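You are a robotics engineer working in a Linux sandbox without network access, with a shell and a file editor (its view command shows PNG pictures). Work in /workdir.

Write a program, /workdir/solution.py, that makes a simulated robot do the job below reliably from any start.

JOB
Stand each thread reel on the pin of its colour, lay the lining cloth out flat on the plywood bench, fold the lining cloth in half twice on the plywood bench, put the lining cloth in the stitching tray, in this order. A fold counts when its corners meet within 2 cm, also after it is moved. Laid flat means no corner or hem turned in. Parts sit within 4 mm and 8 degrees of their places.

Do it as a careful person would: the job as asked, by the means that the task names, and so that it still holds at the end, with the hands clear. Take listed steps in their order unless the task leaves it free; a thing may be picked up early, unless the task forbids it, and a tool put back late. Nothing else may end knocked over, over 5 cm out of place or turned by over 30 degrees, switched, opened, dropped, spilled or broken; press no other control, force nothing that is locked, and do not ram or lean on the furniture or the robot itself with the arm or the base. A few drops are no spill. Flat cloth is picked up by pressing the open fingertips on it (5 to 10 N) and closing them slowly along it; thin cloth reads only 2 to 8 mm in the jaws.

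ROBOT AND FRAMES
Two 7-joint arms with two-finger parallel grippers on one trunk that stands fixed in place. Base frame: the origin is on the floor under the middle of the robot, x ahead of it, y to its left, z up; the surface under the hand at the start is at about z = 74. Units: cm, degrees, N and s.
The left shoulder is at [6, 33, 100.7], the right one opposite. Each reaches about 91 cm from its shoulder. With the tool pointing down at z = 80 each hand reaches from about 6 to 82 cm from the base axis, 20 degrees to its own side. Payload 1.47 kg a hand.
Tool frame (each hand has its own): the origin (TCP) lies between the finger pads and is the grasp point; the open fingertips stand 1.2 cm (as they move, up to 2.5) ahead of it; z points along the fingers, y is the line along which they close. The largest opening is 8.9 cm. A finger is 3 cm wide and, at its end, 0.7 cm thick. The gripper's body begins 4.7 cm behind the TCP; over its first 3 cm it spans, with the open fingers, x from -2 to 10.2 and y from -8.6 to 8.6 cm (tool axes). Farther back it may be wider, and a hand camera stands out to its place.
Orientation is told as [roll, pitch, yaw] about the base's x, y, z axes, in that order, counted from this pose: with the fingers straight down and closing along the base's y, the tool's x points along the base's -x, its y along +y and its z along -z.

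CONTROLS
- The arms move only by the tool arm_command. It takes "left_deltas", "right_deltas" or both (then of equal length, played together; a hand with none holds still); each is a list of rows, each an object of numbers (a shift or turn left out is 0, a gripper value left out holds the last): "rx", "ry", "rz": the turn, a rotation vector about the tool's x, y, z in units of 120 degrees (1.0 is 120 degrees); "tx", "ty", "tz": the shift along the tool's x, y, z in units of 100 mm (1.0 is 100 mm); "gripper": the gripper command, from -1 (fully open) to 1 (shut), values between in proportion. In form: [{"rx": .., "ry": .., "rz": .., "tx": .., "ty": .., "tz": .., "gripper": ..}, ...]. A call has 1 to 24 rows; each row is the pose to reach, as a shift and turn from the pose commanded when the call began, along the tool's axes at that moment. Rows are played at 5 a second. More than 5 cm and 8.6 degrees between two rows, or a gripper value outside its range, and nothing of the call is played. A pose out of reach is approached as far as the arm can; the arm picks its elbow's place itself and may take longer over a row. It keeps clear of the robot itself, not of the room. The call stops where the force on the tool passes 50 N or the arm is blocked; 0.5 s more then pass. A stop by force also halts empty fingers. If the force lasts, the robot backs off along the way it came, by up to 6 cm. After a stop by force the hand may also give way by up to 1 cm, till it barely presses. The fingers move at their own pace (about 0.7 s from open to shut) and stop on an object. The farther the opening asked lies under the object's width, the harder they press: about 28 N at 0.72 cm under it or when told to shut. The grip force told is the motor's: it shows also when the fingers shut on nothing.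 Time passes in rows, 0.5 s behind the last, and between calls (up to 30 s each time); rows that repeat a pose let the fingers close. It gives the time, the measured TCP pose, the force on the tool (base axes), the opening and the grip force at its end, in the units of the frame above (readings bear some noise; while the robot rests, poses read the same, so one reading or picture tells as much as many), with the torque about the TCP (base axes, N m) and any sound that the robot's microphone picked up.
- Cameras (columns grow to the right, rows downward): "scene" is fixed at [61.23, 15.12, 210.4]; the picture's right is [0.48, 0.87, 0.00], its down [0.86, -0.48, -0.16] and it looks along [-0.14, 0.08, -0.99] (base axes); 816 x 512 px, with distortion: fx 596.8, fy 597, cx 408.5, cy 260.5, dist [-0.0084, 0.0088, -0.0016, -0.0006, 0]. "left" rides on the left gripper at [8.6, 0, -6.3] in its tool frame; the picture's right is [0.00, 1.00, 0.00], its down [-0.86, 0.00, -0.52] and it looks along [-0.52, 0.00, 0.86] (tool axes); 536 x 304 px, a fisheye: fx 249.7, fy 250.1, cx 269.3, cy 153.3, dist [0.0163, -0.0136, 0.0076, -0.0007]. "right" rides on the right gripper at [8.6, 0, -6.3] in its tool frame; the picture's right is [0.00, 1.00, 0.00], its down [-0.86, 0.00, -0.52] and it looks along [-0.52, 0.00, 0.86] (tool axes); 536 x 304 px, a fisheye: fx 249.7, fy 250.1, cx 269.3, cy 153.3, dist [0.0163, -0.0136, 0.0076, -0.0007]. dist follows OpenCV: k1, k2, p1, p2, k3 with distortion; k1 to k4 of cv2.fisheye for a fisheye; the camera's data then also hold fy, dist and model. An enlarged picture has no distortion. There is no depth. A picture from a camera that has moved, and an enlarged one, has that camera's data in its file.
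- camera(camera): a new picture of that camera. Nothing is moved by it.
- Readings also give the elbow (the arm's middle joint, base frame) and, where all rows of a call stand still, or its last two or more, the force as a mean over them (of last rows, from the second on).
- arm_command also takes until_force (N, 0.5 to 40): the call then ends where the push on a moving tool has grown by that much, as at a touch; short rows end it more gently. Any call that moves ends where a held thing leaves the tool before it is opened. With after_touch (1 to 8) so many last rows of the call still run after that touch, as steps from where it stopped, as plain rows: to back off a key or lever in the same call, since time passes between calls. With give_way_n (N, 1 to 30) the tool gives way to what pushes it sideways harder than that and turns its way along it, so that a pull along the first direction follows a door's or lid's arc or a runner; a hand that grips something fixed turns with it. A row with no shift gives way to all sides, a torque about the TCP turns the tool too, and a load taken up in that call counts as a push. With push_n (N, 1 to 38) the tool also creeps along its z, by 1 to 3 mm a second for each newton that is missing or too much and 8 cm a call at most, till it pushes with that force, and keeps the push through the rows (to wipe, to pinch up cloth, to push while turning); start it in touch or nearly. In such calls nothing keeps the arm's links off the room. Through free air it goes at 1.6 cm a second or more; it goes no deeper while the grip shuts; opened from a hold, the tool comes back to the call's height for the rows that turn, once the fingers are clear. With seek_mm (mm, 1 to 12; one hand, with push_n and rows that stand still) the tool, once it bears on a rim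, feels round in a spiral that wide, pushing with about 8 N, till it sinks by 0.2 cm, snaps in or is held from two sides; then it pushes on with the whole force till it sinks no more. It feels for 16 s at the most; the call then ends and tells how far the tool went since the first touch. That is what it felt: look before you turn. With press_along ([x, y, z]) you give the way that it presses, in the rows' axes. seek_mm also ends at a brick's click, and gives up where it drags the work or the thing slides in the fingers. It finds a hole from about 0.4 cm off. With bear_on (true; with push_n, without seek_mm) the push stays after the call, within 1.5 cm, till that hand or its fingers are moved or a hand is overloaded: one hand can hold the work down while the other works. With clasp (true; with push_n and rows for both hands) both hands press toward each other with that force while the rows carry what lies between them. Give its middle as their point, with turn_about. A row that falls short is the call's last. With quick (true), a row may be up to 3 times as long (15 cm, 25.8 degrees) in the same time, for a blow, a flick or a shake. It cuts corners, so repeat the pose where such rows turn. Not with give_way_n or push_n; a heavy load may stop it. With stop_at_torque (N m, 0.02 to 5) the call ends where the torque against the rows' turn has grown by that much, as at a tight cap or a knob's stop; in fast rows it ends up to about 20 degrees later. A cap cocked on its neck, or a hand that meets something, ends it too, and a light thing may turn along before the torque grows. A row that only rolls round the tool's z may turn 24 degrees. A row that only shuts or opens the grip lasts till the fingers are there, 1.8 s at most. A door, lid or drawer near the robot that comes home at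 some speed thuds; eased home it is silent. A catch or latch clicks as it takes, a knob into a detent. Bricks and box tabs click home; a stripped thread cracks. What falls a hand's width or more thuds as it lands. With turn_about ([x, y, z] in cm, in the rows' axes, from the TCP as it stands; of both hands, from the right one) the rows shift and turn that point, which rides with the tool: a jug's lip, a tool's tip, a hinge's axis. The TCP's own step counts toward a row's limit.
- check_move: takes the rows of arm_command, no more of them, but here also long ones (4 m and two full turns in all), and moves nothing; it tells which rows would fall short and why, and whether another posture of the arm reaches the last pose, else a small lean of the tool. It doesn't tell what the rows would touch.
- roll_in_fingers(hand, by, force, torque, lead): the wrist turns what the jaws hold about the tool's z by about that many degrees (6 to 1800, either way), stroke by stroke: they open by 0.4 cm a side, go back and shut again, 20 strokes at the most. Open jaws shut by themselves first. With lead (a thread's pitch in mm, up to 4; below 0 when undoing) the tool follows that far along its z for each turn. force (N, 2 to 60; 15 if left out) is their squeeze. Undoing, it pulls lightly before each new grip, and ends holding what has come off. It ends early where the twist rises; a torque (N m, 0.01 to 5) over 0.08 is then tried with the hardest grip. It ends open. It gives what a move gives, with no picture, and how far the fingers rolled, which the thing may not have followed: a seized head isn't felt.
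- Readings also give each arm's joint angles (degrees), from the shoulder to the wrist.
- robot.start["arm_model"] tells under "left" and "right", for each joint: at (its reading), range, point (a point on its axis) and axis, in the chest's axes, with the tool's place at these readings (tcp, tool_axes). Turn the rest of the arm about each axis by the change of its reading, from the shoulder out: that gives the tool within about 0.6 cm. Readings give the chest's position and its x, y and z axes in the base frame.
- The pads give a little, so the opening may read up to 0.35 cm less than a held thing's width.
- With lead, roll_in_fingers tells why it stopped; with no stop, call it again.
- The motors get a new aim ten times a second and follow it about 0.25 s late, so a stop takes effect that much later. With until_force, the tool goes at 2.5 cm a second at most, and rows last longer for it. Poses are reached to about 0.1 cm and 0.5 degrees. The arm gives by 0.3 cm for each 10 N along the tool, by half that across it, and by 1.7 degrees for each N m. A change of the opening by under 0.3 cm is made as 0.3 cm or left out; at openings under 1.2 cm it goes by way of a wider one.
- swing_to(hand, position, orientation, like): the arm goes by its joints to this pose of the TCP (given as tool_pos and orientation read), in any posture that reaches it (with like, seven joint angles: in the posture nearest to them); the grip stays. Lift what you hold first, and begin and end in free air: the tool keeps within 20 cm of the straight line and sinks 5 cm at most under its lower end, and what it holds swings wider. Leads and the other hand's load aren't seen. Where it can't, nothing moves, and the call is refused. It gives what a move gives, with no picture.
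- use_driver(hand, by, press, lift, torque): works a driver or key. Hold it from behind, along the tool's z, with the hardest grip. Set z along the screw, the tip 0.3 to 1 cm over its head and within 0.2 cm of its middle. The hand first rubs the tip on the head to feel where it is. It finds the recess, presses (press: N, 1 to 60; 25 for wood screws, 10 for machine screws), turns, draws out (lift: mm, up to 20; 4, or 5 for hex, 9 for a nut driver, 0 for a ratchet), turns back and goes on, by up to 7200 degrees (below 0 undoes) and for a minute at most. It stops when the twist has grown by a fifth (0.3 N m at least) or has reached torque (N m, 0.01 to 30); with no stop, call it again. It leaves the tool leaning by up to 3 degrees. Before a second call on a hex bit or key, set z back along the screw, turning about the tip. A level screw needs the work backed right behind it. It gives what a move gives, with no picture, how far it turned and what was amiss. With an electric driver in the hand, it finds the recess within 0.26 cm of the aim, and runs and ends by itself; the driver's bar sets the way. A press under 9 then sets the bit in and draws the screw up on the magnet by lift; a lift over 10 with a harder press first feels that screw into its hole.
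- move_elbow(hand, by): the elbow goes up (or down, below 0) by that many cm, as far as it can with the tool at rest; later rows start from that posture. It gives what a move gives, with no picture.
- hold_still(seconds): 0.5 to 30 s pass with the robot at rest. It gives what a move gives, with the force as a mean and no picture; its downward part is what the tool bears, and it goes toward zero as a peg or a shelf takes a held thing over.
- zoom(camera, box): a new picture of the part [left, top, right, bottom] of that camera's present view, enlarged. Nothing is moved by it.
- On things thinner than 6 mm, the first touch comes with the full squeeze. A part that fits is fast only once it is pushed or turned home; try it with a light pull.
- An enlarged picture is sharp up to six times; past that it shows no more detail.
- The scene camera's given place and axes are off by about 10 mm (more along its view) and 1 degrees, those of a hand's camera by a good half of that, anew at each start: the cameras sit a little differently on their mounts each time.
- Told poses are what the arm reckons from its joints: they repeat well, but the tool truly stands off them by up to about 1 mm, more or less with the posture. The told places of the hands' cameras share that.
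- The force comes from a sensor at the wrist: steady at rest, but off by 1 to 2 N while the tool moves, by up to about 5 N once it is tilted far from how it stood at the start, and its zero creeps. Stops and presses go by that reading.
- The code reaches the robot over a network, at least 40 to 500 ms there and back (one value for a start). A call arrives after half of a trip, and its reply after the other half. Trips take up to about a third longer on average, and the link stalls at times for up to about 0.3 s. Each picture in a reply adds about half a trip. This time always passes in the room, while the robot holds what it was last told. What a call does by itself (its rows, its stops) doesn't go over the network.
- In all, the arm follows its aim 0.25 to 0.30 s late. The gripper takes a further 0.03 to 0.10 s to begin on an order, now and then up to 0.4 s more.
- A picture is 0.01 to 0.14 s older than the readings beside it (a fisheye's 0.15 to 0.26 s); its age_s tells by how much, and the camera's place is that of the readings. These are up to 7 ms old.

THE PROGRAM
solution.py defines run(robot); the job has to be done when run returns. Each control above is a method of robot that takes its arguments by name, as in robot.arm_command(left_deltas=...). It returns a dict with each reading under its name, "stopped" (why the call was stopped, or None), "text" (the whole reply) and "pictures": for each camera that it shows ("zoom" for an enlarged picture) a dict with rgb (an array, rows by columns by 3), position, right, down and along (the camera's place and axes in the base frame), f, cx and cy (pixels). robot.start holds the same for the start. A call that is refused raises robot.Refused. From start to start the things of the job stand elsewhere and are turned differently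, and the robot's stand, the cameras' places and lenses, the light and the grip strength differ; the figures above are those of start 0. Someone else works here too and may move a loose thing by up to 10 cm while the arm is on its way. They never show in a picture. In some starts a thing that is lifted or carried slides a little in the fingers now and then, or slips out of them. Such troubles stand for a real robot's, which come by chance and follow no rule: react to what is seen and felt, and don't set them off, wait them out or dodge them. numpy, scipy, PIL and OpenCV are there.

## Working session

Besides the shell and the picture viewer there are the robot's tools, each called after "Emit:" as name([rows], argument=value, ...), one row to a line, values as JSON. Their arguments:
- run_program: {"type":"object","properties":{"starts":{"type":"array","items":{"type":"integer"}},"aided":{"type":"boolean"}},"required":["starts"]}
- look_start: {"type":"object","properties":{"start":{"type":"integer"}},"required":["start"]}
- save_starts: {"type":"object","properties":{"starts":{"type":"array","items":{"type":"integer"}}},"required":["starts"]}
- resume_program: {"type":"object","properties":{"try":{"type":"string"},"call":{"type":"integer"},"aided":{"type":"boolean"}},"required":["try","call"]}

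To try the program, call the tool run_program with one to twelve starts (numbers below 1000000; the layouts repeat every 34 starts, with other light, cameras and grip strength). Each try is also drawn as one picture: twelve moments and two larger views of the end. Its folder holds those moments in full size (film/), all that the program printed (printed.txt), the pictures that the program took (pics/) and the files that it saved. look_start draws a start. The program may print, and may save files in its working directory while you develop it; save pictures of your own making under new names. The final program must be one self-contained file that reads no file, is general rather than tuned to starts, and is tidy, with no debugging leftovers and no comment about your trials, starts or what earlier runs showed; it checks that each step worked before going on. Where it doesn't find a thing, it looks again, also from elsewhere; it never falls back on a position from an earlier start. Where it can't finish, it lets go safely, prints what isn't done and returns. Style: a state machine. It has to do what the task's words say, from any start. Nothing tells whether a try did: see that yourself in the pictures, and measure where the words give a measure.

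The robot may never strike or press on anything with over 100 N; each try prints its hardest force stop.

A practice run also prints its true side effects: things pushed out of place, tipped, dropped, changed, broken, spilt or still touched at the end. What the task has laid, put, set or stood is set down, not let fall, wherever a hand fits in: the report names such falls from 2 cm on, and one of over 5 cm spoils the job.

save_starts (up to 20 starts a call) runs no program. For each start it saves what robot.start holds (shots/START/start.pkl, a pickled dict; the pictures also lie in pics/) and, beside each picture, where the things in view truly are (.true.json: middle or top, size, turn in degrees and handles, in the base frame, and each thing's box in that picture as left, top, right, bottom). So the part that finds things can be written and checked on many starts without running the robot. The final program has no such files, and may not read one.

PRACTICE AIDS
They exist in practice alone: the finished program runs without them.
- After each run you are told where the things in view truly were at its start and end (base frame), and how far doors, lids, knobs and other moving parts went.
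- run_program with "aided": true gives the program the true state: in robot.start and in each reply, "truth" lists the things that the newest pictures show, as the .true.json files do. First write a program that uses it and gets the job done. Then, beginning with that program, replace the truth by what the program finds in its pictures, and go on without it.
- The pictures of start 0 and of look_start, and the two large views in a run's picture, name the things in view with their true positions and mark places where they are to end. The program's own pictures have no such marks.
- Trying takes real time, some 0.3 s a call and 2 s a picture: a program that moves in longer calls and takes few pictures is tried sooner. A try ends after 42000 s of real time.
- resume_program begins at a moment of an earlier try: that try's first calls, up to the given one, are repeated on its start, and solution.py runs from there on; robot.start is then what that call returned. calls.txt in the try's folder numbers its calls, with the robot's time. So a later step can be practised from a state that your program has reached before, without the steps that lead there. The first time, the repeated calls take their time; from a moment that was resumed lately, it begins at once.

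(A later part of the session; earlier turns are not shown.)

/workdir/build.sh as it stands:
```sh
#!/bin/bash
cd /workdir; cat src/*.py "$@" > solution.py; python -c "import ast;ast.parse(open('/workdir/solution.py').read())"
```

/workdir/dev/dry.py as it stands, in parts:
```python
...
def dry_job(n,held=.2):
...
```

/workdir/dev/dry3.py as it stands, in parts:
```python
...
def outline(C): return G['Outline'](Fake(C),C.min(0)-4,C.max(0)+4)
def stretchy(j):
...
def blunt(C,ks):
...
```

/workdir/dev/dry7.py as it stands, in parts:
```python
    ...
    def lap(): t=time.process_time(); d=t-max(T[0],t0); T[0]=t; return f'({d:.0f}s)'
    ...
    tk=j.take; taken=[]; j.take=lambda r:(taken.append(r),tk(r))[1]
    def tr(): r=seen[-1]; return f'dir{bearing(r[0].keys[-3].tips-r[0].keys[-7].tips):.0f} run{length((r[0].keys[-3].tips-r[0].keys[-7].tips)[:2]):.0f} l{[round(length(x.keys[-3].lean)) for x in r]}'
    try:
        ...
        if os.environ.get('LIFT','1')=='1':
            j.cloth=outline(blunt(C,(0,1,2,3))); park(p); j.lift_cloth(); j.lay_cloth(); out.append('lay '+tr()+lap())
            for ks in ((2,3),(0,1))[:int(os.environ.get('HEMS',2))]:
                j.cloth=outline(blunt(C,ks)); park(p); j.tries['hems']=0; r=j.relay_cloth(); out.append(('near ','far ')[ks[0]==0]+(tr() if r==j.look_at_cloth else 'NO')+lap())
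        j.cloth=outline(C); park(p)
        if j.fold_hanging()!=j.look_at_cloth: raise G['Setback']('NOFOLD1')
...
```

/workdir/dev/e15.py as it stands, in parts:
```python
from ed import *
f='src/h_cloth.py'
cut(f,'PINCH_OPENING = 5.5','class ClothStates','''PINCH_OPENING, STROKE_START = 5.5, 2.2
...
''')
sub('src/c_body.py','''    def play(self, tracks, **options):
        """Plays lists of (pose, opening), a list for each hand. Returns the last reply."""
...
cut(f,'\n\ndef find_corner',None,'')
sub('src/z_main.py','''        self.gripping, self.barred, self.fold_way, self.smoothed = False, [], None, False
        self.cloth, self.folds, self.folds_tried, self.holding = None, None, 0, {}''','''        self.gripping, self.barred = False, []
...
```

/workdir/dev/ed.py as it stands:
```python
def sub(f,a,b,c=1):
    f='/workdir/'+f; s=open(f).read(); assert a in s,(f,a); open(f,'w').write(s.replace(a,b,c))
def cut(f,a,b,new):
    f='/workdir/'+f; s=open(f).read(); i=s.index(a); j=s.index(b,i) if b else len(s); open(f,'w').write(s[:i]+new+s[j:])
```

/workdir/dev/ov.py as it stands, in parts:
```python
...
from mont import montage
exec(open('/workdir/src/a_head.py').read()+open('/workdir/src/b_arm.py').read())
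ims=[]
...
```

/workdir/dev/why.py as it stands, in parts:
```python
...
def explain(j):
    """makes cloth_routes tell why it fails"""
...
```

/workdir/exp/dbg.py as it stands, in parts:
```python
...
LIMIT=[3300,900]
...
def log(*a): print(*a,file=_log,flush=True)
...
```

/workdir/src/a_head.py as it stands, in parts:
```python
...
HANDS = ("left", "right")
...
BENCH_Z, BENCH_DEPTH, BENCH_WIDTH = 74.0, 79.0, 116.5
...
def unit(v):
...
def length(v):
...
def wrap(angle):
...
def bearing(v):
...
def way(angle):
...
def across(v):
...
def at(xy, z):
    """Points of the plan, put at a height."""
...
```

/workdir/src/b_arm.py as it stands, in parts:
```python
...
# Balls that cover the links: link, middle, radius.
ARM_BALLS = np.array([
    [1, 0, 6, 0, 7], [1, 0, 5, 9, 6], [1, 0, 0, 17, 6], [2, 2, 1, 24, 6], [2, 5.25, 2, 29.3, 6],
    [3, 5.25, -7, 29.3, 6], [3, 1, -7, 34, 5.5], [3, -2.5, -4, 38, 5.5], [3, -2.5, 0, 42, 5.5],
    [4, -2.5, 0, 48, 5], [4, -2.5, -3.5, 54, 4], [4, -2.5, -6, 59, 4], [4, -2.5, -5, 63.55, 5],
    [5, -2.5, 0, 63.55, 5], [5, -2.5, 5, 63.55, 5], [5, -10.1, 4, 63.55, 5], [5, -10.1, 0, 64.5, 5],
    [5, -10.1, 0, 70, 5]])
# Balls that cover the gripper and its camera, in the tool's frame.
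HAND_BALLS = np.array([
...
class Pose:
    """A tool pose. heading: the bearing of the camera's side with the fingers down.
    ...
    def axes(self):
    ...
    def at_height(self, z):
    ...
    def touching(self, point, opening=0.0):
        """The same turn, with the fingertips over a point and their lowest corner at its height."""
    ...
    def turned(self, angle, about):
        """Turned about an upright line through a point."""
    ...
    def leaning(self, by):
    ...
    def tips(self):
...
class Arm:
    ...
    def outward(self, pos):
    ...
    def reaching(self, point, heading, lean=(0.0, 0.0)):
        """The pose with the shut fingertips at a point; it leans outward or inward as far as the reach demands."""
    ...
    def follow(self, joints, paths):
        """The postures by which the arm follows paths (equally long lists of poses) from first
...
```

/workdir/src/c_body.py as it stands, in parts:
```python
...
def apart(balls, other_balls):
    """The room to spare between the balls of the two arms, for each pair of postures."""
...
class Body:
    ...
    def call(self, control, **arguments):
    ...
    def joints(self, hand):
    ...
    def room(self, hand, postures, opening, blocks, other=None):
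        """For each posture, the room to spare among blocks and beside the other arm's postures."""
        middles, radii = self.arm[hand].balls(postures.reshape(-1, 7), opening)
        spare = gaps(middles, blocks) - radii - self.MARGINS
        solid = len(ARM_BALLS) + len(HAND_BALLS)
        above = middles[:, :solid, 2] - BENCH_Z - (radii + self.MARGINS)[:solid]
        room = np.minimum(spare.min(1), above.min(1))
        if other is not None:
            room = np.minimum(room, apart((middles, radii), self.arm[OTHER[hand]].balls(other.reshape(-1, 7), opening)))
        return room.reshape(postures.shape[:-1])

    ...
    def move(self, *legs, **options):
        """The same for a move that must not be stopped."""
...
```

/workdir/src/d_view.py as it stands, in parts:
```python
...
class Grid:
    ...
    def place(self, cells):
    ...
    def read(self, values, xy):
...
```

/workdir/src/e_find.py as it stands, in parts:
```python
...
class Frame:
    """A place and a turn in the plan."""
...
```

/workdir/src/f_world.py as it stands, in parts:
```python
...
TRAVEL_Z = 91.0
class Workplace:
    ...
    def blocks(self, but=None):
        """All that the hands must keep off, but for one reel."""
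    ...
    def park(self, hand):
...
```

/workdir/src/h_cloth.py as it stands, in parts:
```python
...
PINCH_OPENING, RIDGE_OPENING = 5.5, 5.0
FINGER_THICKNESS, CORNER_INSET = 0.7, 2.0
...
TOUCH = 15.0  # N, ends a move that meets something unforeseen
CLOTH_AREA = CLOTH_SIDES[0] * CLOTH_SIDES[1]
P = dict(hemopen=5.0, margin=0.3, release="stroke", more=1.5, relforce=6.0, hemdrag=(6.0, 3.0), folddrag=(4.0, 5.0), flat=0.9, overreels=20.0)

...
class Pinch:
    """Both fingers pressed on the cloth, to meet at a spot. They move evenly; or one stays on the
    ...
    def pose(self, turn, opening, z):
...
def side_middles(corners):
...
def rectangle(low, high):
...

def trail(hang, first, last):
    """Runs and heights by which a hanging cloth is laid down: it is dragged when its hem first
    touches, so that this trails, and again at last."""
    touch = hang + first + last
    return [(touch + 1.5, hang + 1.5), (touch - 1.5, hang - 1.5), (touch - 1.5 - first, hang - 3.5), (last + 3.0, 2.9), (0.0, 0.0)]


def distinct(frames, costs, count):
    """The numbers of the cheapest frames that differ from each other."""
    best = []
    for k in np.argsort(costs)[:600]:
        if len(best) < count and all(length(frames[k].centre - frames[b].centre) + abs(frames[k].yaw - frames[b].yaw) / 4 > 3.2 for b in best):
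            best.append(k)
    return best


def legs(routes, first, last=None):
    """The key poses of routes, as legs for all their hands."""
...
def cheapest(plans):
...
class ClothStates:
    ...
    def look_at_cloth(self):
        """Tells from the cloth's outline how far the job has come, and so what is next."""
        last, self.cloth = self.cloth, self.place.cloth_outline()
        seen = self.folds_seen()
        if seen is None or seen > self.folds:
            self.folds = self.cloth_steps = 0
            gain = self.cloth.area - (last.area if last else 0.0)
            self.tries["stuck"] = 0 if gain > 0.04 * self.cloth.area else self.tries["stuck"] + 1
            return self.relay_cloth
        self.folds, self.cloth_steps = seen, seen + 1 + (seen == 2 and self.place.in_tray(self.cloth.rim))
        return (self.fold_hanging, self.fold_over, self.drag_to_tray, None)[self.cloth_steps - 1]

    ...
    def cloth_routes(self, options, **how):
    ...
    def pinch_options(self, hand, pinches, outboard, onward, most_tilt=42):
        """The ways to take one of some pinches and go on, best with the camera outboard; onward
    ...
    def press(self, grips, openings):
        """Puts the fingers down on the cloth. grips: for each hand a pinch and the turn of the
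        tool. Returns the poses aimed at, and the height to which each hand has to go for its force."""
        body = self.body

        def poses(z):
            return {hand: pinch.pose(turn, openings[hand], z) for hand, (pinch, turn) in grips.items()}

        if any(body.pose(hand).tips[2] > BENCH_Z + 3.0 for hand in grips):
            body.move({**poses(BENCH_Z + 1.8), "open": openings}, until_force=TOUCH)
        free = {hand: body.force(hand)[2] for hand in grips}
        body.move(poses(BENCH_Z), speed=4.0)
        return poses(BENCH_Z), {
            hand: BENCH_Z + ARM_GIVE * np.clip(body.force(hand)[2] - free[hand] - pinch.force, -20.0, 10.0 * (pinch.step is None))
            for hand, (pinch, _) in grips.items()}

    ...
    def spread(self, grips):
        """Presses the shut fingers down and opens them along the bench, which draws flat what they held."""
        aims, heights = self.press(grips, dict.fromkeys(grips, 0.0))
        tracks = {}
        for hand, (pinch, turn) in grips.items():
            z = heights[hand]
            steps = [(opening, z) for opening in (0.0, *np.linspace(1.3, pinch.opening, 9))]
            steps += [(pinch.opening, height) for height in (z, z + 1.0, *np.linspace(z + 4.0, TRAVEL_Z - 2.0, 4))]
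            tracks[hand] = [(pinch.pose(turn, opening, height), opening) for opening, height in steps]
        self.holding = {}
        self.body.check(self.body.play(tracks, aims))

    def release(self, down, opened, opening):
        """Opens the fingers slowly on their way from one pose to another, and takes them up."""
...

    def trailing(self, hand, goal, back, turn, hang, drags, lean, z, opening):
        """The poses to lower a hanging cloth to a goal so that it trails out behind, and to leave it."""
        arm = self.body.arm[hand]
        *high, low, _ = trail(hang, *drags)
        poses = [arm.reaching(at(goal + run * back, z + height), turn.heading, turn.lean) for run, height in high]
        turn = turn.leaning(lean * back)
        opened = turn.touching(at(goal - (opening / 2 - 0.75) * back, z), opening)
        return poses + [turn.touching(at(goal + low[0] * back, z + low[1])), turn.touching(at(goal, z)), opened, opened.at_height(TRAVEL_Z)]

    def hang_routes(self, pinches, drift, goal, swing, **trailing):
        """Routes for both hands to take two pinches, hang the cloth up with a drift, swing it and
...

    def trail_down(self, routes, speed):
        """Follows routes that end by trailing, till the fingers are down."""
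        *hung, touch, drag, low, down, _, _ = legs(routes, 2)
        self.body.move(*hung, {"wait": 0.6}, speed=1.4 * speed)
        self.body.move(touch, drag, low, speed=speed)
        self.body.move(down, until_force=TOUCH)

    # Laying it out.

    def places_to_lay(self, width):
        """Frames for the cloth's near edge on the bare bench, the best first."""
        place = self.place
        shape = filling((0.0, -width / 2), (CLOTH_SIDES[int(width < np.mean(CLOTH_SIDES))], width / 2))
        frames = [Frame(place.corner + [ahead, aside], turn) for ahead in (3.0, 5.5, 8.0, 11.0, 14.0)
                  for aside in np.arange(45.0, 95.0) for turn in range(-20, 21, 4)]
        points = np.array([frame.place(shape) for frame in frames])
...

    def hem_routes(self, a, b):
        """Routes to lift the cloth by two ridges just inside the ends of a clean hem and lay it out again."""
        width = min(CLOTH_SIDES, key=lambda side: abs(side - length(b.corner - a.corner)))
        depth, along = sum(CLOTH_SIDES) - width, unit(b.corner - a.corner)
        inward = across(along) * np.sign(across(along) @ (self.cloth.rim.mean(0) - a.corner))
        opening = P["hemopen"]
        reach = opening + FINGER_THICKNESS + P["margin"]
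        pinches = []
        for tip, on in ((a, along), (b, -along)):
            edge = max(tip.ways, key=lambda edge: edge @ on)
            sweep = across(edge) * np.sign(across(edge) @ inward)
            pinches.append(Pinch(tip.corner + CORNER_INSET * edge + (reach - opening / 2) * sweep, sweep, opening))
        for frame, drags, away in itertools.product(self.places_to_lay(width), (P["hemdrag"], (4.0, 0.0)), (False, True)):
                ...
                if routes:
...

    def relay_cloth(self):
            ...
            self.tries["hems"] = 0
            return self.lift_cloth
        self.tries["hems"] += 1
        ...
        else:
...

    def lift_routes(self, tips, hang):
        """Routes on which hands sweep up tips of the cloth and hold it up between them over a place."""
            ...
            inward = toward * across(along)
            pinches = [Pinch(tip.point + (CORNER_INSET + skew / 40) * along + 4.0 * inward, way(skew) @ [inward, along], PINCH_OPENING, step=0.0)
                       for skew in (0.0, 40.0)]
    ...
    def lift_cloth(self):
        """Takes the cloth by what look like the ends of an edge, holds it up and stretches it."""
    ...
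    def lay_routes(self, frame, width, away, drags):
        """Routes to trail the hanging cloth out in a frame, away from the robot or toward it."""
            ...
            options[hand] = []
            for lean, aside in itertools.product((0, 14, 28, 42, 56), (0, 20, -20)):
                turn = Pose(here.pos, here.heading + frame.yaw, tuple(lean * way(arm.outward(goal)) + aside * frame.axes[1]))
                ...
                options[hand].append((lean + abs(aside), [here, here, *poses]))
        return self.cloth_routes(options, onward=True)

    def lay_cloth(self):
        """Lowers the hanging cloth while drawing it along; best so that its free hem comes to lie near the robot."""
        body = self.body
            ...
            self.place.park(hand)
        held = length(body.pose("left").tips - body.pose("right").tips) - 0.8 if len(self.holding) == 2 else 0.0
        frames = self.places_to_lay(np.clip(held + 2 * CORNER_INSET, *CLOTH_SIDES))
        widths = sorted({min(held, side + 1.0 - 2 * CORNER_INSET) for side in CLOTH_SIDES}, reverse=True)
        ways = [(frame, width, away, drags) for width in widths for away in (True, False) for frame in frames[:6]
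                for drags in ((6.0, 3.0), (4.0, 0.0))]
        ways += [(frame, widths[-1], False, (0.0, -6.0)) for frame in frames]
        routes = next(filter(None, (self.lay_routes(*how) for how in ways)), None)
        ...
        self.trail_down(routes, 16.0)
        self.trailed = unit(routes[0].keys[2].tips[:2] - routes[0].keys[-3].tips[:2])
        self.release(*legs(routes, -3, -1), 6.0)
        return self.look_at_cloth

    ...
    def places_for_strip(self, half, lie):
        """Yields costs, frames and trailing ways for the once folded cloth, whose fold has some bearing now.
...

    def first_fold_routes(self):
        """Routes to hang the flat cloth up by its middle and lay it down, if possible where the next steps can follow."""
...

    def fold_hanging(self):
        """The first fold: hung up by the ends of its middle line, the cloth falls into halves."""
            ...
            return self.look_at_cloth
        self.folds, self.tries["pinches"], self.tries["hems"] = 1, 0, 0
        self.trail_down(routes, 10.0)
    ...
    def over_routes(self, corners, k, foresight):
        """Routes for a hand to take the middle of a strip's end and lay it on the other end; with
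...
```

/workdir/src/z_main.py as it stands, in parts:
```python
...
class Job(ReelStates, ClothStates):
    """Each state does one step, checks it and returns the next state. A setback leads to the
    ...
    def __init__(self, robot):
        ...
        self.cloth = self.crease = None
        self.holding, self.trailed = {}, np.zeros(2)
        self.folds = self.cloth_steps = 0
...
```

View /workdir/tmp/a.png

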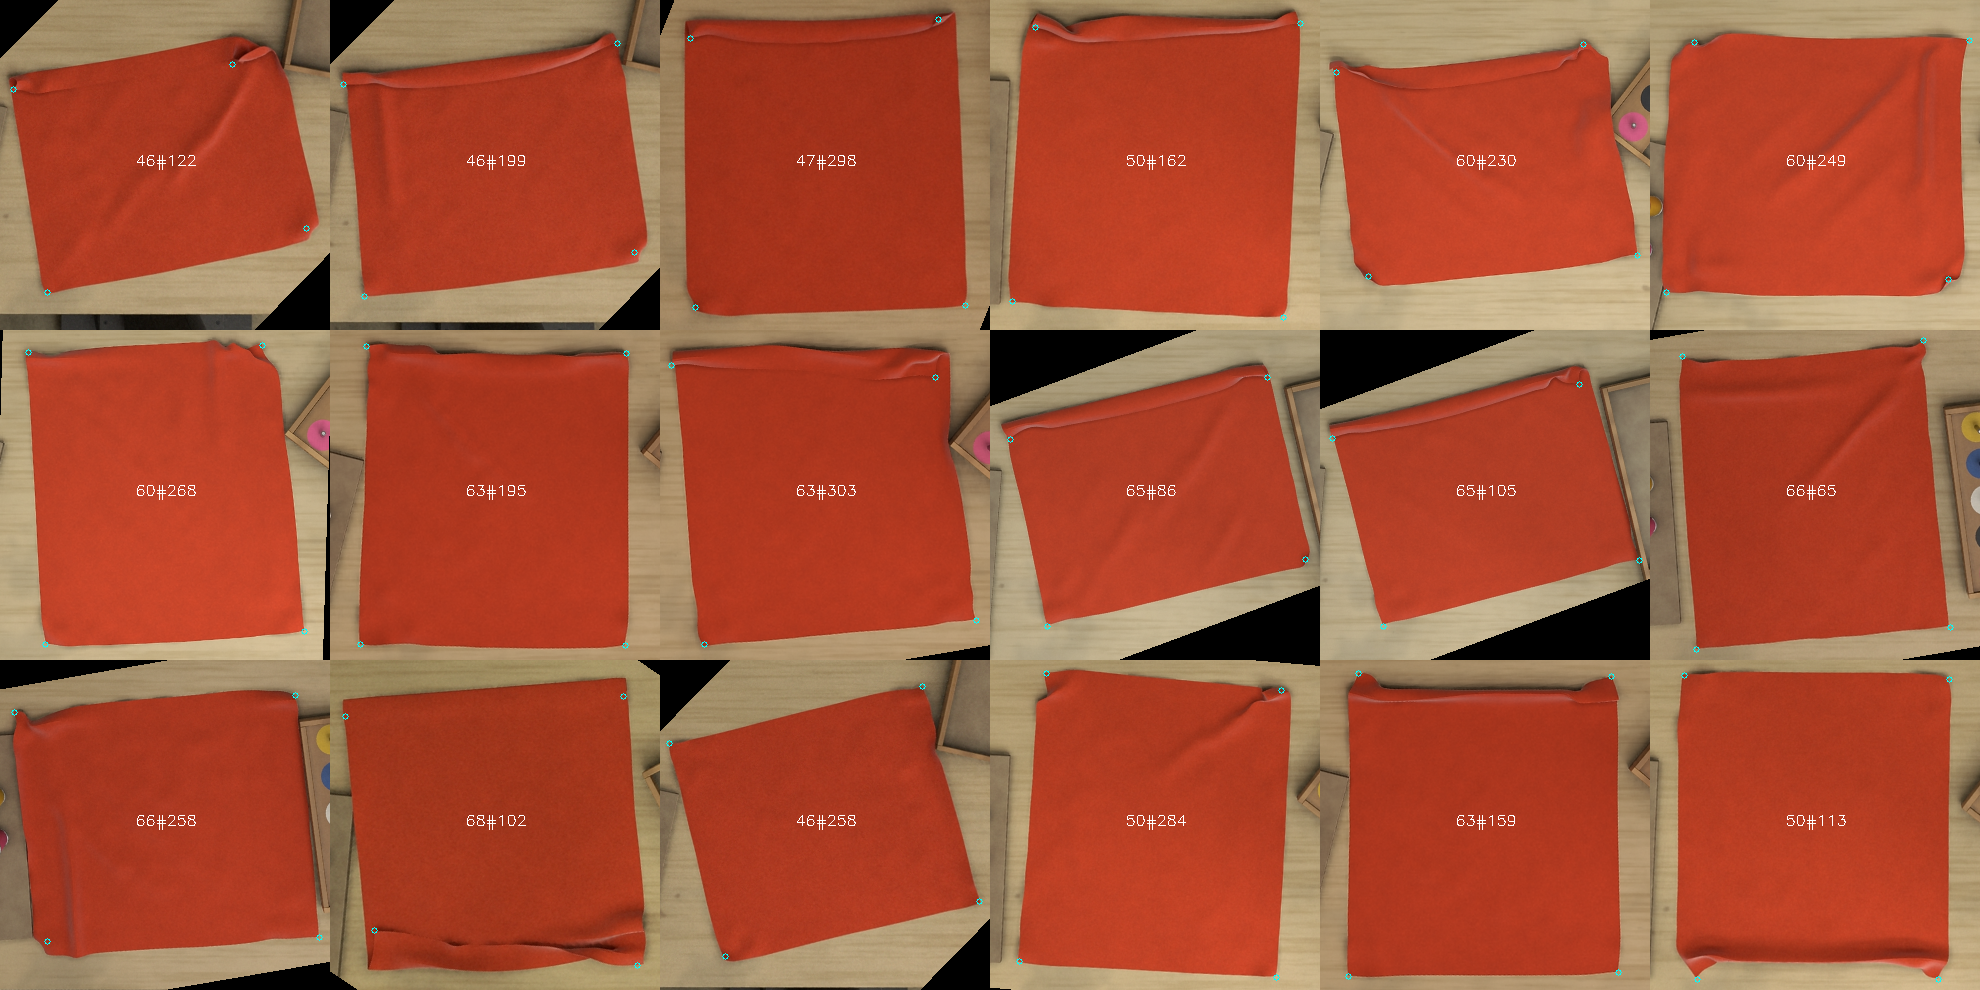

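```bash
cd /workdir; python - <<'E'
from PIL import Image
a=Image.open('runs/032_start44/pics/000_scene.png').convert('RGB'); b=Image.open('runs/032_start42/pics/000_scene.png').convert('RGB')
import glob
fs=sorted(glob.glob('runs/032_start44/film/*')); print(fs)
M=Image.new('RGB',(1632,512)); M.paste(a,(0,0)); M.paste(b,(816,0)); M.save('tmp/a.png')
E
```

```text
['runs/032_start44/film/00_0s.png', 'runs/032_start44/film/01_34s.png', 'runs/032_start44/film/02_64s.png', 'runs/032_start44/film/03_109s.png', 'runs/032_start44/film/04_152s.png', 'runs/032_start44/film/05_216s.png', 'runs/032_start44/film/06_321s.png', 'runs/032_start44/film/07_414s.png', 'runs/032_start44/film/08_509s.png', 'runs/032_start44/film/09_567s.png', 'runs/032_start44/film/10_648s.png', 'runs/032_start44/film/11_683s.png']
```

View /workdir/runs/032_start44/film.png

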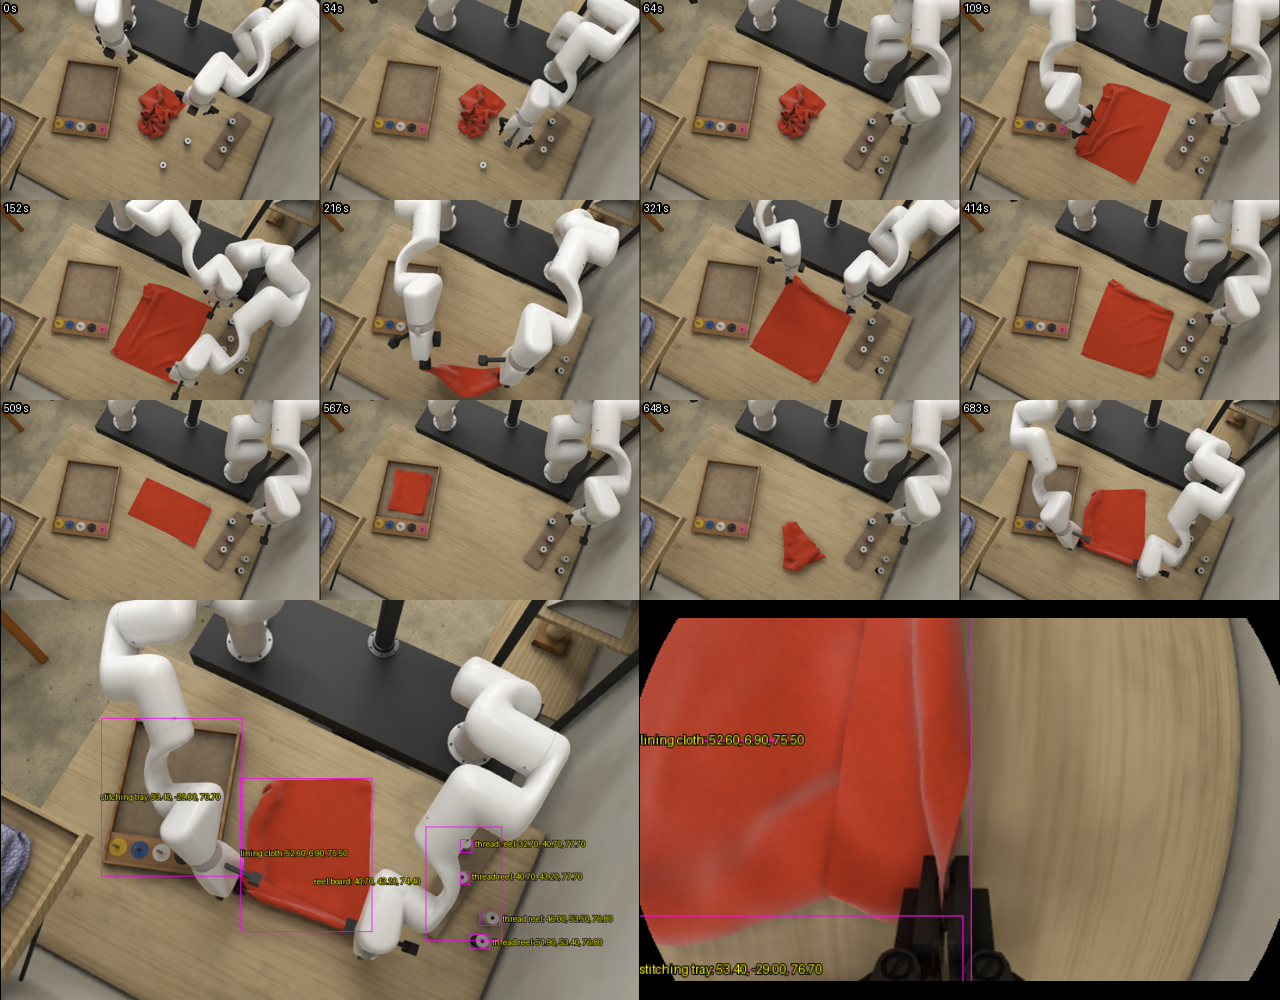

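```bash
cd /workdir; cp -r src old/src_032; cd dev; python - <<'E'
from ed import *
F='src/h_cloth.py'
sub(F,'P = dict(hemopen=5.0, margin=0.3, release="stroke", more=1.5, relforce=6.0, hemdrag=(6.0, 3.0), folddrag=(4.0, 5.0), flat=0.9, overreels=20.0)',
 'P = dict(depth=4.0, height=5.0, lean=-25.0, slack=0.8, drape=True, folddrag=(4.0, 5.0), flat=0.9, overreels=20.0)')
cut(F,'def trail(hang','def distinct','''def trail(hang, first, last):
    """Runs and heights by which a hanging cloth is begun to be laid down: it is dragged when its
    hem first touches, so that this trails, and again at last."""
    touch = hang + first + last
    return [(touch + 1.5, hang + 1.5), (touch - 1.5, hang - 1.5), (touch - 1.5 - first, hang - 3.5)]


def drape(hang, edge):
    """The same for a cloth that is let down beyond the bench's edge and drawn up over it."""
    return [(edge + 2.5, hang + 2.0), (edge + 2.5, hang - 5.5), (edge - 0.45 * hang, 0.58 * hang)]


''')
cut(F,'    def trailing(self','    def trail_down','''    def trailing(self, hand, goal, back, turn, runs, lean, opening):
        """The poses to lower a hanging cloth by runs and heights to a goal, so that it trails out behind, and to leave it."""
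        *high, low, down = [at(goal + run * back, BENCH_Z + height) for run, height in runs]
        poses = [self.body.arm[hand].reaching(point, turn.heading, turn.lean) for point in high]
        turn = turn.leaning(lean * back)
        opened = turn.touching(down - at((opening / 2 - 0.75) * back, 0.0), opening)
        return poses + [turn.touching(low), turn.touching(down), opened, opened.at_height(TRAVEL_Z)]

''')
cut(F,'    def trail_down','    # Laying it out.','''    def trail_down(self, routes, speed):
        """Follows routes that end by trailing, till the fingers are down."""
        *hung, touch, drag, low, down, _, _ = legs(routes, 2)
        self.body.move(*hung, {"wait": 1.0}, speed=1.4 * speed)
        self.body.move(touch, drag, low, speed=speed)
        self.body.move(down, until_force=TOUCH)

''')
cut(F,'    def hem_routes','    def lift_routes','')
sub(F,'return self.relay_cloth','return self.lift_cloth',9)
sub(F,'''tip.point + (CORNER_INSET + skew / 40) * along + 4.0 * inward, way(skew) @ [inward, along], PINCH_OPENING, step=0.0)''',
'''tip.point + (CORNER_INSET + skew / 40) * along + P["depth"] * inward, way(skew) @ [inward, along], P["depth"] + 1.5, step=0.0)''')
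cut(F,'            for lean, aside in itertools.product((0, 14','        return self.cloth_routes(options, onward=True)','''            runs = trail(span - 2.3 + 4.0 * (hem < 32.0), *drags) + [(-1.0, max(P["height"], 4.0) + 1.0), (0.0, P["height"])]
            for lean, aside in itertools.product((0, 14, -14, 28, 42, 56), (0, 20, -20)):
                turn = Pose(here.pos, here.heading + frame.yaw, tuple(lean * way(arm.outward(goal)) + aside * frame.axes[1]))
                options[hand].append((abs(lean) + abs(aside), [here, here, *self.trailing(hand, goal, back, turn, runs, P["lean"], 6.0)]))
''')
cut(F,'        """Lowers the hanging cloth while','        body = self.body','''        """Lowers the hanging cloth while drawing it along, so that the side that was up stays up, and
        lets the held hem go just over the bench, where it can spring open."""
''')
sub(F,'.tips) - 0.8 if','.tips) - P["slack"] if')
cut(F,'        ways = [(frame, width, away, drags)','        ways += [','''        behind = sum(way(bearing(pinch.sweep) + body.pose(hand).heading - turn.heading)[0] for hand, (pinch, turn) in self.holding.items())
        ways = [(frame, width, away, drags) for width in widths for away in (behind < 0, behind >= 0) for frame in frames[:8]
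                for drags in ((6.0, 3.0), (4.0, 0.0))]
''')
sub(F,'''        self.trailed = unit(routes[0].keys[2].tips[:2] - routes[0].keys[-3].tips[:2])
        self.release(*legs(routes, -3, -1), 6.0)
''','''        self.holding = {}
        body.move({"open": {route.hand: 6.0 for route in routes}, "wait": 0.6})
        body.move(*legs(routes, -2))
''')
cut(F,'    def first_fold_routes','    def fold_hanging','''    def hang_routes(self, pinches, frame, back, half, draped):
        """Routes for both hands to take two pinches, hang the cloth up by them and lay it down in a frame."""
        middle, plans = np.mean([pinch.spot for pinch in pinches], 0), []
        swing = wrap(2 * (frame.yaw - bearing(pinches[1].spot - pinches[0].spot))) / 2
        hang, goal = 2 * half[1] - RIDGE_OPENING / 2 + 0.5, frame.centre - (half[1] - RIDGE_OPENING / 2) * back
        for hands in (HANDS, HANDS[::-1]):
            options = {}
            for hand, pinch in zip(hands, pinches):
                end = Frame(goal, swing).place(pinch.spot - middle)
                runs = drape(hang, (self.place.corner[0] - end[0]) / back[0]) if draped else trail(hang, *P["folddrag"])
                runs += [(P["folddrag"][1] + 3.0, 3.4), (0.0, 0.5)]

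                def onward(pinch, turn, hand=hand, end=end, runs=runs):
                    up = self.body.arm[hand].reaching(at(pinch.spot, BENCH_Z + hang + 2.0), turn.heading, turn.lean)
                    yield 0.0, [up] + self.trailing(hand, end, back, turn.turned(swing, turn.pos), runs, 20.0, 3.5)

                options[hand] = self.pinch_options(hand, [pinch], pinch.spot - middle, onward)
            plans.append(self.cloth_routes(options))
        return cheapest(plans)

    def first_fold_routes(self):
        """Routes to hang the flat cloth up by its middle and lay it down, if possible where the next steps can follow."""
        corners, sides = self.cloth.corners, self.cloth.sides
        choices = []
        for k in (0, 1):
            crease = side_middles(corners)[k::2]
            half, lie = np.array([length(crease[1] - crease[0]) / 2, sides[k::2].mean() / 4]), bearing(crease[1] - crease[0])
            pinches = [Pinch(end + CORNER_INSET * unit(crease.mean(0) - end), across(way(lie)), RIDGE_OPENING) for end in crease]
            choices += [(cost + 60 * abs(way(lie)[0]) + 25 * (not draped), pinches, frame, back, half, draped)
                        for cost, frame, back in self.places_for_strip(half, lie) for draped in {False, P["drape"] and back[0] < -0.94}]
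        choices.sort(key=lambda choice: choice[0])
        for foresight, (_, pinches, frame, back, half, draped) in itertools.product((True, False), choices):
            if not foresight or self.over_routes(frame.place(rectangle(-half, half)), 1, True):
                routes = self.hang_routes(pinches, frame, back, half, draped)
                if routes:
                    return routes
        return []

''')
sub(F,'self.folds, self.tries["pinches"], self.tries["hems"] = 1, 0, 0','self.folds, self.tries["pinches"] = 1, 0')
sub('src/z_main.py','self.holding, self.trailed = {}, np.zeros(2)','self.holding = {}')
sub('src/c_body.py','''        room = np.minimum(spare.min(1), above.min(1))
''','''        hand_and_upper_arm = ((middles[:, len(ARM_BALLS):], radii[len(ARM_BALLS):]), (middles[:, :UPPER_ARM], radii[:UPPER_ARM]))
        room = np.min([spare.min(1), above.min(1), apart(*hand_and_upper_arm) + 1.0], 0)
''')
sub('src/b_arm.py','''ARM_BALLS = np.array([
    [1, 0, 6, 0, 7],''','''ARM_BALLS = np.array([
    [0, 0, 0, -14, 6.5], [0, 0, 0, -6, 6.5], [1, 0, 6, 0, 7],''')
sub('src/b_arm.py','# Balls that cover the gripper and','UPPER_ARM = 10  # so many of them reach to just past the elbow\n# Balls that cover the gripper and')
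s=open('dry7.py').read()
i=s.index("            for ks in ((2,3),(0,1))"); j=s.index("        j.cloth=outline(C); park(p)")
s=s[:i]+"""            for ks in ((2,3),(0,1))[:int(os.environ.get('HEMS',2))]:
                j.cloth=outline(blunt(C,ks)); park(p); j.lift_cloth(); j.lay_cloth(); out.append(('near ','far ')[ks[0]==0]+tr()+lap())
"""+s[j:]
s=s.replace("j.cloth=outline(blunt(C,(0,1,2,3))); park(p); j.lift_cloth(); j.lay_cloth(); out.append('lay '+tr()+lap())","pass")
s=s.replace("l{[round(length(x.keys[-3].lean)) for x in r]}'","l{[round(length(x.keys[-3].lean)) for x in r]} from{r[0].keys[-7].tips[0]-p.corner[0]:.0f} l{[round(length(x.keys[-7].lean)) for x in r]}'")
open('dry7.py','w').write(s)
E
cd ..; ./build.sh exp/dbg.py; cd dev; (timeout 500 python dry7.py 0 3 7 8 10 13 2>&1 | cut -c1-400) & (timeout 500 python dry7.py 16 20 23 26 31 32 2>&1 | cut -c1-400); wait
```

```text
0 | lane [28. 43.]/0 free 0.7,-1.7 | near dir176 run46 l[25, 25] from51 l[84, 36](4s) | far dir0 run51 l[46, 25] from-3 l[31, 6](2s) | f1 dir-180 run30 l[26, 21] from43 l[43, 7](3s) at[42. 43.] | f2 l l1(0s) | drag l l2 turn27 top84 sw27(0s)
3 | lane [34. 11.]/8 free 2.4,-0.7 | near dir-172 run46 l[25, 25] from65 l[72, 42](3s) | far dir8 run46 l[32, 25] from10 l[20, 24](2s) | f1 dir8 run37 l[20, 20] from-2 l[6, 36](2s) at[44. 13.] | f2 l l1(1s) | drag r l2 turn34 top88 sw14(0s)
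7 | lane [31.  6.]/-4 free 3.4,0.4 | Setback('there is no way to lay the lining cloth down')
8 | lane [28. 10.]/0 free 1.7,-0.6 | near dir180 run51 l[25, 25] from57 l[54, 42](3s) | far dir0 run51 l[25, 25] from-8 l[6, 42](2s) | f1 dir0 run32 l[20, 20] from-2 l[0, 30](1s) at[46. 11.] | f2 l l1(0s) | drag r l2 turn76 top84 sw55(0s)
10 | lane [28. 13.]/0 free 4.2,2.2 | near dir180 run51 l[25, 25] from62 l[54, 42](2s) | far dir0 run51 l[25, 25] from-3 l[0, 42](2s) | f1 dir0 run32 l[20, 20] from-2 l[6, 36](2s) at[42. 10.] | f2 l l1(0s) | drag l l2 turn19 top84 sw19(0s)
13 | lane [30. 16.]/0 free 5.0,2.4 | near dir180 run51 l[25, 32] from60 l[66, 52](3s) | far dir0 run51 l[25, 25] from-6 l[0, 36](2s) | f1 dir0 run32 l[20, 20] from-2 l[0, 30](2s) at[46. 15.] | f2 l l1(0s) | drag l l2 turn11 top84 sw6(0s)
16 | lane [28. 11.]/0 free 1.8,-1.0 | near dir180 run51 l[25, 25] from57 l[54, 42](2s) | far dir0 run51 l[25, 25] from-8 l[0, 42](2s) | f1 dir0 run32 l[20, 20] from-2 l[0, 30](2s) at[46. 12.] | f2 l l1(1s) | drag r l7 turn90 top89 sw52(0s)
20 | lane [28.  9.]/0 free 3.0,2.0 | near dir180 run51 l[25, 25] from57 l[54, 42](2s) | far dir0 run51 l[25, 25] from-8 l[6, 36](2s) | f1 dir0 run35 l[20, 20] from-2 l[0, 30](2s) at[49. 10.] | f2 l l1(1s) | drag r l2 turn44 top84 sw-17(0s)
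23 | lane [34.  4.]/4 free 1.4,-1.4 | Setback('there is no way to lay the lining cloth down')
26 | lane [28. 18.]/0 free 1.6,-1.1 | near dir-4 run51 l[25, 23] from-7 l[0, 40](7s) | far dir0 run51 l[25, 25] from-8 l[0, 42](2s) | f1 dir0 run30 l[26, 20] from-2 l[16, 30](2s) at[44. 16.] | f2 l l1(0s) | drag l l7 turn63 top85 sw52(0s)
31 | lane [30.  4.]/0 free 3.6,1.4 | Setback('there is no way to lay the lining cloth down')
32 | lane [30. 28.]/4 free 1.8,-1.2 | near dir-176 run46 l[25, 25] from56 l[90, 36](2s) | far dir4 run51 l[38, 25] from-5 l[14, 36](3s) | f1 dir0 run25 l[20, 20] from-2 l[0, 24](4s) at[39. 29.] | f2 l l1(0s) | drag l l2 turn66 top88 sw7(0s)
```

```bash
cd /workdir/dev; python - <<'E'
from ed import *
F='src/h_cloth.py'
sub(F,'''            for lean, aside in itertools.product((0, 14, -14, 28, 42, 56), (0, 20, -20)):''','''            for lean, aside, share in itertools.product((0, 14, -14, 28, 42, 56), (0, 20, -20), (1.0, 0.0)):''')
sub(F,'''(abs(lean) + abs(aside), [here, here, *self.trailing(hand, goal, back, turn, runs, P["lean"], 6.0)])''','''(abs(lean) + abs(aside) - 40 * share, [here, here, *self.trailing(hand, goal, back, turn, runs, share * P["lean"], 6.0)])''')
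E
cd ..; cat > exp/x8.py <<'E'

LIMIT[:]=[2500,3000]
_rng=np.random.default_rng()
_c=lambda *a:a[_rng.integers(len(a))]
_lays=[0]
def draw():
    c=_c
    P.update(depth=c(3.2,4.,4.8),height=c(.7,3.,5.,7.),lean=c(0.,-25.,-45.),slack=c(.2,1.2),flat=.9 if _lays[0]<11 else 1.6)
    log('PARAM',P)
draw()
_look=Job.look_at_cloth
def _look2(self):
    n=_look(self)
    if n is None: log('DONE')
    if n==self.fold_hanging and _lays[0]<7: n=self.lift_cloth
    if n==self.lift_cloth: _lays[0]+=1
    draw()
    return n
_look2.__name__='look_at_cloth'
Job.look_at_cloth=_look2
_td=Job.trail_down
def _td2(self,routes,speed):
    _td(self,routes,speed)
    if not self.folds:
        log('  SWEEPS',*[round(wrap(bearing(p.sweep)+self.body.pose(h).heading-t.heading)) for h,(p,t) in self.holding.items()])
        self.body.call('camera',camera=routes[0].hand)
Job.trail_down=_td2
MOST_SECONDS=9000
E
./build.sh exp/dbg.py; cd dev; (timeout 500 python dry7.py 7 23 2>&1 | cut -c1-400) & (timeout 500 python dry7.py 31 26 2>&1 | cut -c1-400); wait
```

```text
31 | lane [30.  4.]/0 free 3.6,1.4 | Setback('there is no way to lay the lining cloth down')
26 | lane [28. 18.]/0 free 1.6,-1.1 | near dir0 run51 l[25, 20] from-8 l[0, 47](8s) | far dir0 run51 l[25, 25] from-8 l[0, 42](2s) | f1 dir0 run30 l[26, 20] from-2 l[16, 30](2s) at[44. 16.] | f2 l l1(0s) | drag l l7 turn63 top85 sw52(0s)
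7 | lane [31.  6.]/-4 free 3.4,0.4 | Setback('there is no way to lay the lining cloth down')
23 | lane [34.  4.]/4 free 1.4,-1.4 | Setback('there is no way to lay the lining cloth down')
```

```bash
cd /workdir/dev; cat why.py | head -40; cat > t9.py <<'E'
from why import *
from dry7 import *
n=int(sys.argv[1])
m,j,p,C=dry_job(n,.3); C=C[:,:2]; stretchy(j)
j.cloth=outline(blunt(C,(2,3))); park(p); j.lift_cloth()
b=j.body
for h in HANDS: print(h,b.pose(h),b.joints(h), b.room(h,b.joints(h)[None],5.5,p.blocks()))
explain(j)
f=j.places_to_lay(37.1)[0]
for away in (False,True): print(away); j.lay_routes(f,33.,away,(4.,0.))
E
python t9.py 31 2>&1 | cut -c1-220 | head -30
```

```text
from dry3 import *
def explain(j):
    """makes cloth_routes tell why it fails"""
    body=j.body; cr=j.cloth_routes
    def routes(options,**how):
        R=cr(options,**how); s=[]
        if not all(options.values()): print('    no grip',[h for h,o in options.items() if not o]); return R
        counts=G['leg_counts'](itertools.chain(*options.values())); ends=np.cumsum([0,*counts]); ok={}
        for h,o in options.items():
            arm=body.arm[h]; first,reached=arm.solve([x[1][0] for x in o]*3,np.repeat(G['SWIVELS'],len(o))); oo=list(itertools.compress(o*3,reached))
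            post,_=arm.follow(first[reached],[G['between'](x[1],counts) for x in oo])
            pos=np.array([[p.pos for p in [x[1][0]]+G['between'](x[1],counts)] for x in oo])
            tcp=arm.tool(*arm.links(post.reshape(-1,7)))[0].reshape(pos.shape)
            good=(length(tcp-pos)<.3); rng=arm.in_range(post); room=body.room(h,post,5.5,j.place.blocks())
            def far(m): return np.where(m.all(1),ends[-1]+1,np.argmin(m,1))
            f=np.minimum(np.minimum(far(good),far(rng)),far(room>0)); b=f.argmax(); ok[h]=post[f>ends[-1]]
            if f[b]>ends[-1]: s.append(f'{h} ok {len(ok[h])}')
            else: i=f[b]; s.append(f'{h} fails leg {np.searchsorted(ends,i)} at {pos[b,i].round()} reach {good[b,i]:d} range {rng[b,i]:d} {post[b,i].round()} room {room[b,i]:.1f}')
        if not R and all(len(v) for v in ok.values()) and len(ok)==2:
            A=[G['apart'](body.arm['left'].balls(a,5.5),body.arm['right'].balls(b,5.5)) for a in ok['left'][:25] for b in ok['right'][:25]]
            a=max(A,key=min); s.append(f'apart {a.min():.1f} leg {np.searchsorted(ends,a.argmin())}')
        print('   ',*s,'FOUND' if R else '',sep=' | '); return R
    j.cloth_routes=routes
left Pose(pos=array([ 53.51,  20.23, 124.65]), heading=np.float64(89.99999999999997), lean=(np.float64(24.078171918867874), np.float64(-6.726190381297076))) [-66.25 -28.48  55.1   89.92  33.71  82.83  83.02] [3.19]
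right Pose(pos=array([ 54.04, -11.26, 124.64]), heading=np.float64(-90.00000000000003), lean=(np.float64(10.887873581116136), np.float64(5.045216435565528))) [ 31.22  10.32  -8.64  60.49   1.97  97.3  113.33] [3.19]
False
    | right ok 21 | left ok 9 | apart 17.5 leg 1 | 
True
    | right ok 16 | left ok 5 | apart 10.1 leg 2 | 
```

```bash
cd /workdir/dev; python - <<'E'
s=open('why.py').read()
s=s.replace("oo=list(itertools.compress(o*3,reached))\n","oo=list(itertools.compress(o*3,reached))\n            if how.get('onward'): oo=o; first=np.tile(body.joints(h),(len(o),1)); reached=np.ones(len(o),bool)\n")
open('why.py','w').write(s)
E
for n in 31 7 23; do python t9.py $n 2>&1 | cut -c1-260 | head -30; done
```

```text
left Pose(pos=array([ 53.51,  20.23, 124.65]), heading=np.float64(89.99999999999997), lean=(np.float64(24.078171918867874), np.float64(-6.726190381297076))) [-66.25 -28.48  55.1   89.92  33.71  82.83  83.02] [3.19]
right Pose(pos=array([ 54.04, -11.26, 124.64]), heading=np.float64(-90.00000000000003), lean=(np.float64(10.887873581116136), np.float64(5.045216435565528))) [ 31.22  10.32  -8.64  60.49   1.97  97.3  113.33] [3.19]
False
    | right ok 22 | left fails leg 2 at [ 64.  20. 122.] reach 1 range 0 [-91. -25.  85.  84.  26.  66.  87.] room 3.2 | 
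True
    | right ok 16 | left fails leg 5 at [58. 22. 92.] reach 1 range 0 [-82. -15.  94. 134.  79.  24.  38.] room 3.2 | 
left Pose(pos=array([ 53.95,  20.54, 124.65]), heading=np.float64(89.99999999999997), lean=(np.float64(24.133250895266155), np.float64(-6.525810388461797))) [-49.78 -18.89  49.24  90.34  20.6   77.62  90.91] [3.2]
right Pose(pos=array([ 54.48, -10.94, 124.64]), heading=np.float64(-90.00000000000018), lean=(np.float64(10.880454496042635), np.float64(5.061196494879766))) [ 32.6   11.89 -10.66  58.46   2.74  97.85 113.05] [3.2]
False
    | right ok 20 | left fails leg 2 at [ 72.  21. 120.] reach 1 range 1 [-46.  14.  59.  92.  18.  33.  83.] room -2.3 | 
True
    | right ok 13 | left fails leg 5 at [62. 22. 90.] reach 1 range 1 [-45.  22.  64. 129.  64.  -4.  30.] room -4.3 | 
left Pose(pos=array([ 56.94,  21.85, 124.63]), heading=np.float64(89.99999999999409), lean=(np.float64(24.371106575578132), np.float64(-5.5721776967709395))) [-62.64 -14.66  61.73  85.33  18.29  76.96  90.87] [3.21]
right Pose(pos=array([ 57.26,  -9.69, 124.7 ]), heading=np.float64(-90.0), lean=(np.float64(16.325147877946325), np.float64(7.582186146701453))) [ 28.57  11.54  -5.33  61.41   1.5   89.09 113.73] [3.21]
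False
    | right ok 24 | left fails leg 2 at [ 60.  22. 124.] reach 1 range 0 [-68.  -8.  72.  85.  11.  71.  95.] room 3.2 | 
True
    | right ok 14 | left fails leg 5 at [57. 23. 94.] reach 1 range 0 [-77. -27.  87. 128.  35.  35.  83.] room 3.2 | 
```

```bash
cd /workdir/dev; grep -n "class Mock" -A45 mock.py | cut -c1-190 | head -70; cat dry3.py | head -30 | cut -c1-200
```

```text
3:class Mock:
4-    """kinematics only"""
5-    class Refused(Exception): pass
6-    def __init__(s,n):
7-        s.start,s.T=load(n); s.r={k:v for k,v in s.start.items() if k!='pictures'}; s.r['stopped']=None
8-        s.arm={h:Arm(h,s.start['chest position']) for h in HANDS}; s.swings=0
9-    def set(s,h,q):
10-        p,a=s.arm[h].tool(*s.arm[h].links(np.array([q]))); s.r[h+'_joint angles']=list(q); s.r[h+'_tool_pos']=p[0]
11-        s.r[h+'_orientation']=Rotation.from_matrix(a[0]*[-1,1,-1]).as_euler('xyz',degrees=True)
12-    def swing_to(s,hand,position,orientation,like): s.set(hand,like); s.swings+=1; return dict(s.r)
13-    def camera(s,camera): return {'pictures':s.start['pictures']}
14-def true_job(n):
15-    m=Mock(n); j=Job(m); p=j.place; T=m.T
16-    t=thing(T,'stitching tray','centre')[0]; p.tray=Frame(np.array(t['centre'][:2]),t['yaw'])
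17-    t=thing(T,'reel board')[0]; p.board=Frame(np.array(t['centre'][:2]),t['yaw']+90)
18-    p.standing={c:np.array(t['centre'])+[0,0,2.8] for c,t in zip(ORD,thing(T,'thread reel'))}
19-    return m,j,p
20-if __name__=='__main__':
21-  for n in map(int,sys.argv[1:]):
22-    m,j,p=true_job(n); o=f'{n}:'; t0=time.process_time()
23-    try:
24-        for a in ((60, 12, 24), (0, 40, 32), (0, 12, 21), (-60, 12, 24)): p.look_at('right',at(p.pin('white'),DISC_Z),*a)
25-        p.park('right')
26-        for a in ((-80, 12, 26), (0, 25, 36), (0, 0, 20), (60, 12, 24)): p.look_at('left',np.median(list(p.standing.values()),0),*a)
27-        o+=f' sw{m.swings}'
28-        p.corner=np.array(thing(m.T,'plywood bench')[0]['top'][:2])-[39.5,58.25];p.doubt=0;p.note_heap(p.first_views[0])
29-        while j.choose_reel()==j.plan_reel and m.swings<70:
30-            j.plan_reel();h=j.hand;o+=f" {j.colour[:3]}:{h[0]}{j.tilt}"+('' if j.spot is None else str(j.spot[:2].round().astype(int)))
31-            p.park(OTHER[h]);r=j.reel_route(h,p.standing[j.colour],j.tilt,REEL_OPENING);p.go(r)
32-            r=j.pin_route(h,j.tilt) if j.spot is None else j.reel_route(h,j.spot,j.tilt,REEL_OPENING);p.go(r);p.standing[j.colour]=j.spot
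33-            if j.spot is None:p.seated.add(j.colour);del p.standing[j.colour]
34-    except Exception as e:o+=' FAIL '+repr(e)
35-    print(o,f'sw{m.swings} cpu {time.process_time()-t0:.0f}',flush=True)
from dry import *
import types
G['LIMIT'][:]=[1e9,1e9]
class Fake:
    def __init__(s,C): s.C=np.array(C,np.float32)
    def tones_at(s,P):
        m=np.ones(P.shape[:-1],bool); C=s.C
        sg=np.sign(across(C[1]-C[0])@(C[2]-C[1]))
        for a,b in zip(C,np.roll(C,-1,0)): m&=sg*((b-a)[0]*(P[...,1]-a[1])-(b-a)[1]*(P[...,0]-a[0]))>0
        return np.stack([m*0+.5,m*.84,m*0.],-1).astype(np.float32)
def outline(C): return G['Outline'](Fake(C),C.min(0)-4,C.max(0)+4)
def stretchy(j):
    at_=j.body.attempt
    def att(*legs,**o):
        if o.get('until_force')==2.5: legs=[{h:j.body.pose(h).shifted([0,SIDE[h]*.5]) for h in HANDS}]
        return at_(*legs,**o)
    j.body.attempt=att
def park(p):
    for h in HANDS: p.park(h)
def blunt(C,ks):
    D=[]
    for k in range(4): D+=[C[k]+5*unit(C[k-1]-C[k]),C[k]+5*unit(C[k-3]-C[k])] if k in ks else [C[k]]
    return np.array(D)
if __name__=='__main__':
  for n in map(int,sys.argv[1:]):
    m,j,p,C=dry_job(n,.4); C=C[:,:2]; out=[n]; t0=time.process_time(); stretchy(j)
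    try:
        for ks,ridge in (((0,1),True),((2,3),True),((2,3),False)) if os.environ.get('LIFT','1')=='1' else ():
            G['P']['ridge']=ridge; j.cloth=outline(blunt(C,ks))
            park(p); j.lift_cloth(); out.append('lift '+' '.join(f'{g[0].spot.round()}' for g in j.holding.values())+f' {"R" if j.pleated else "E"} away{j.away:d}'); j.lay_cloth(); out[-1]+=f' w{j.way
```

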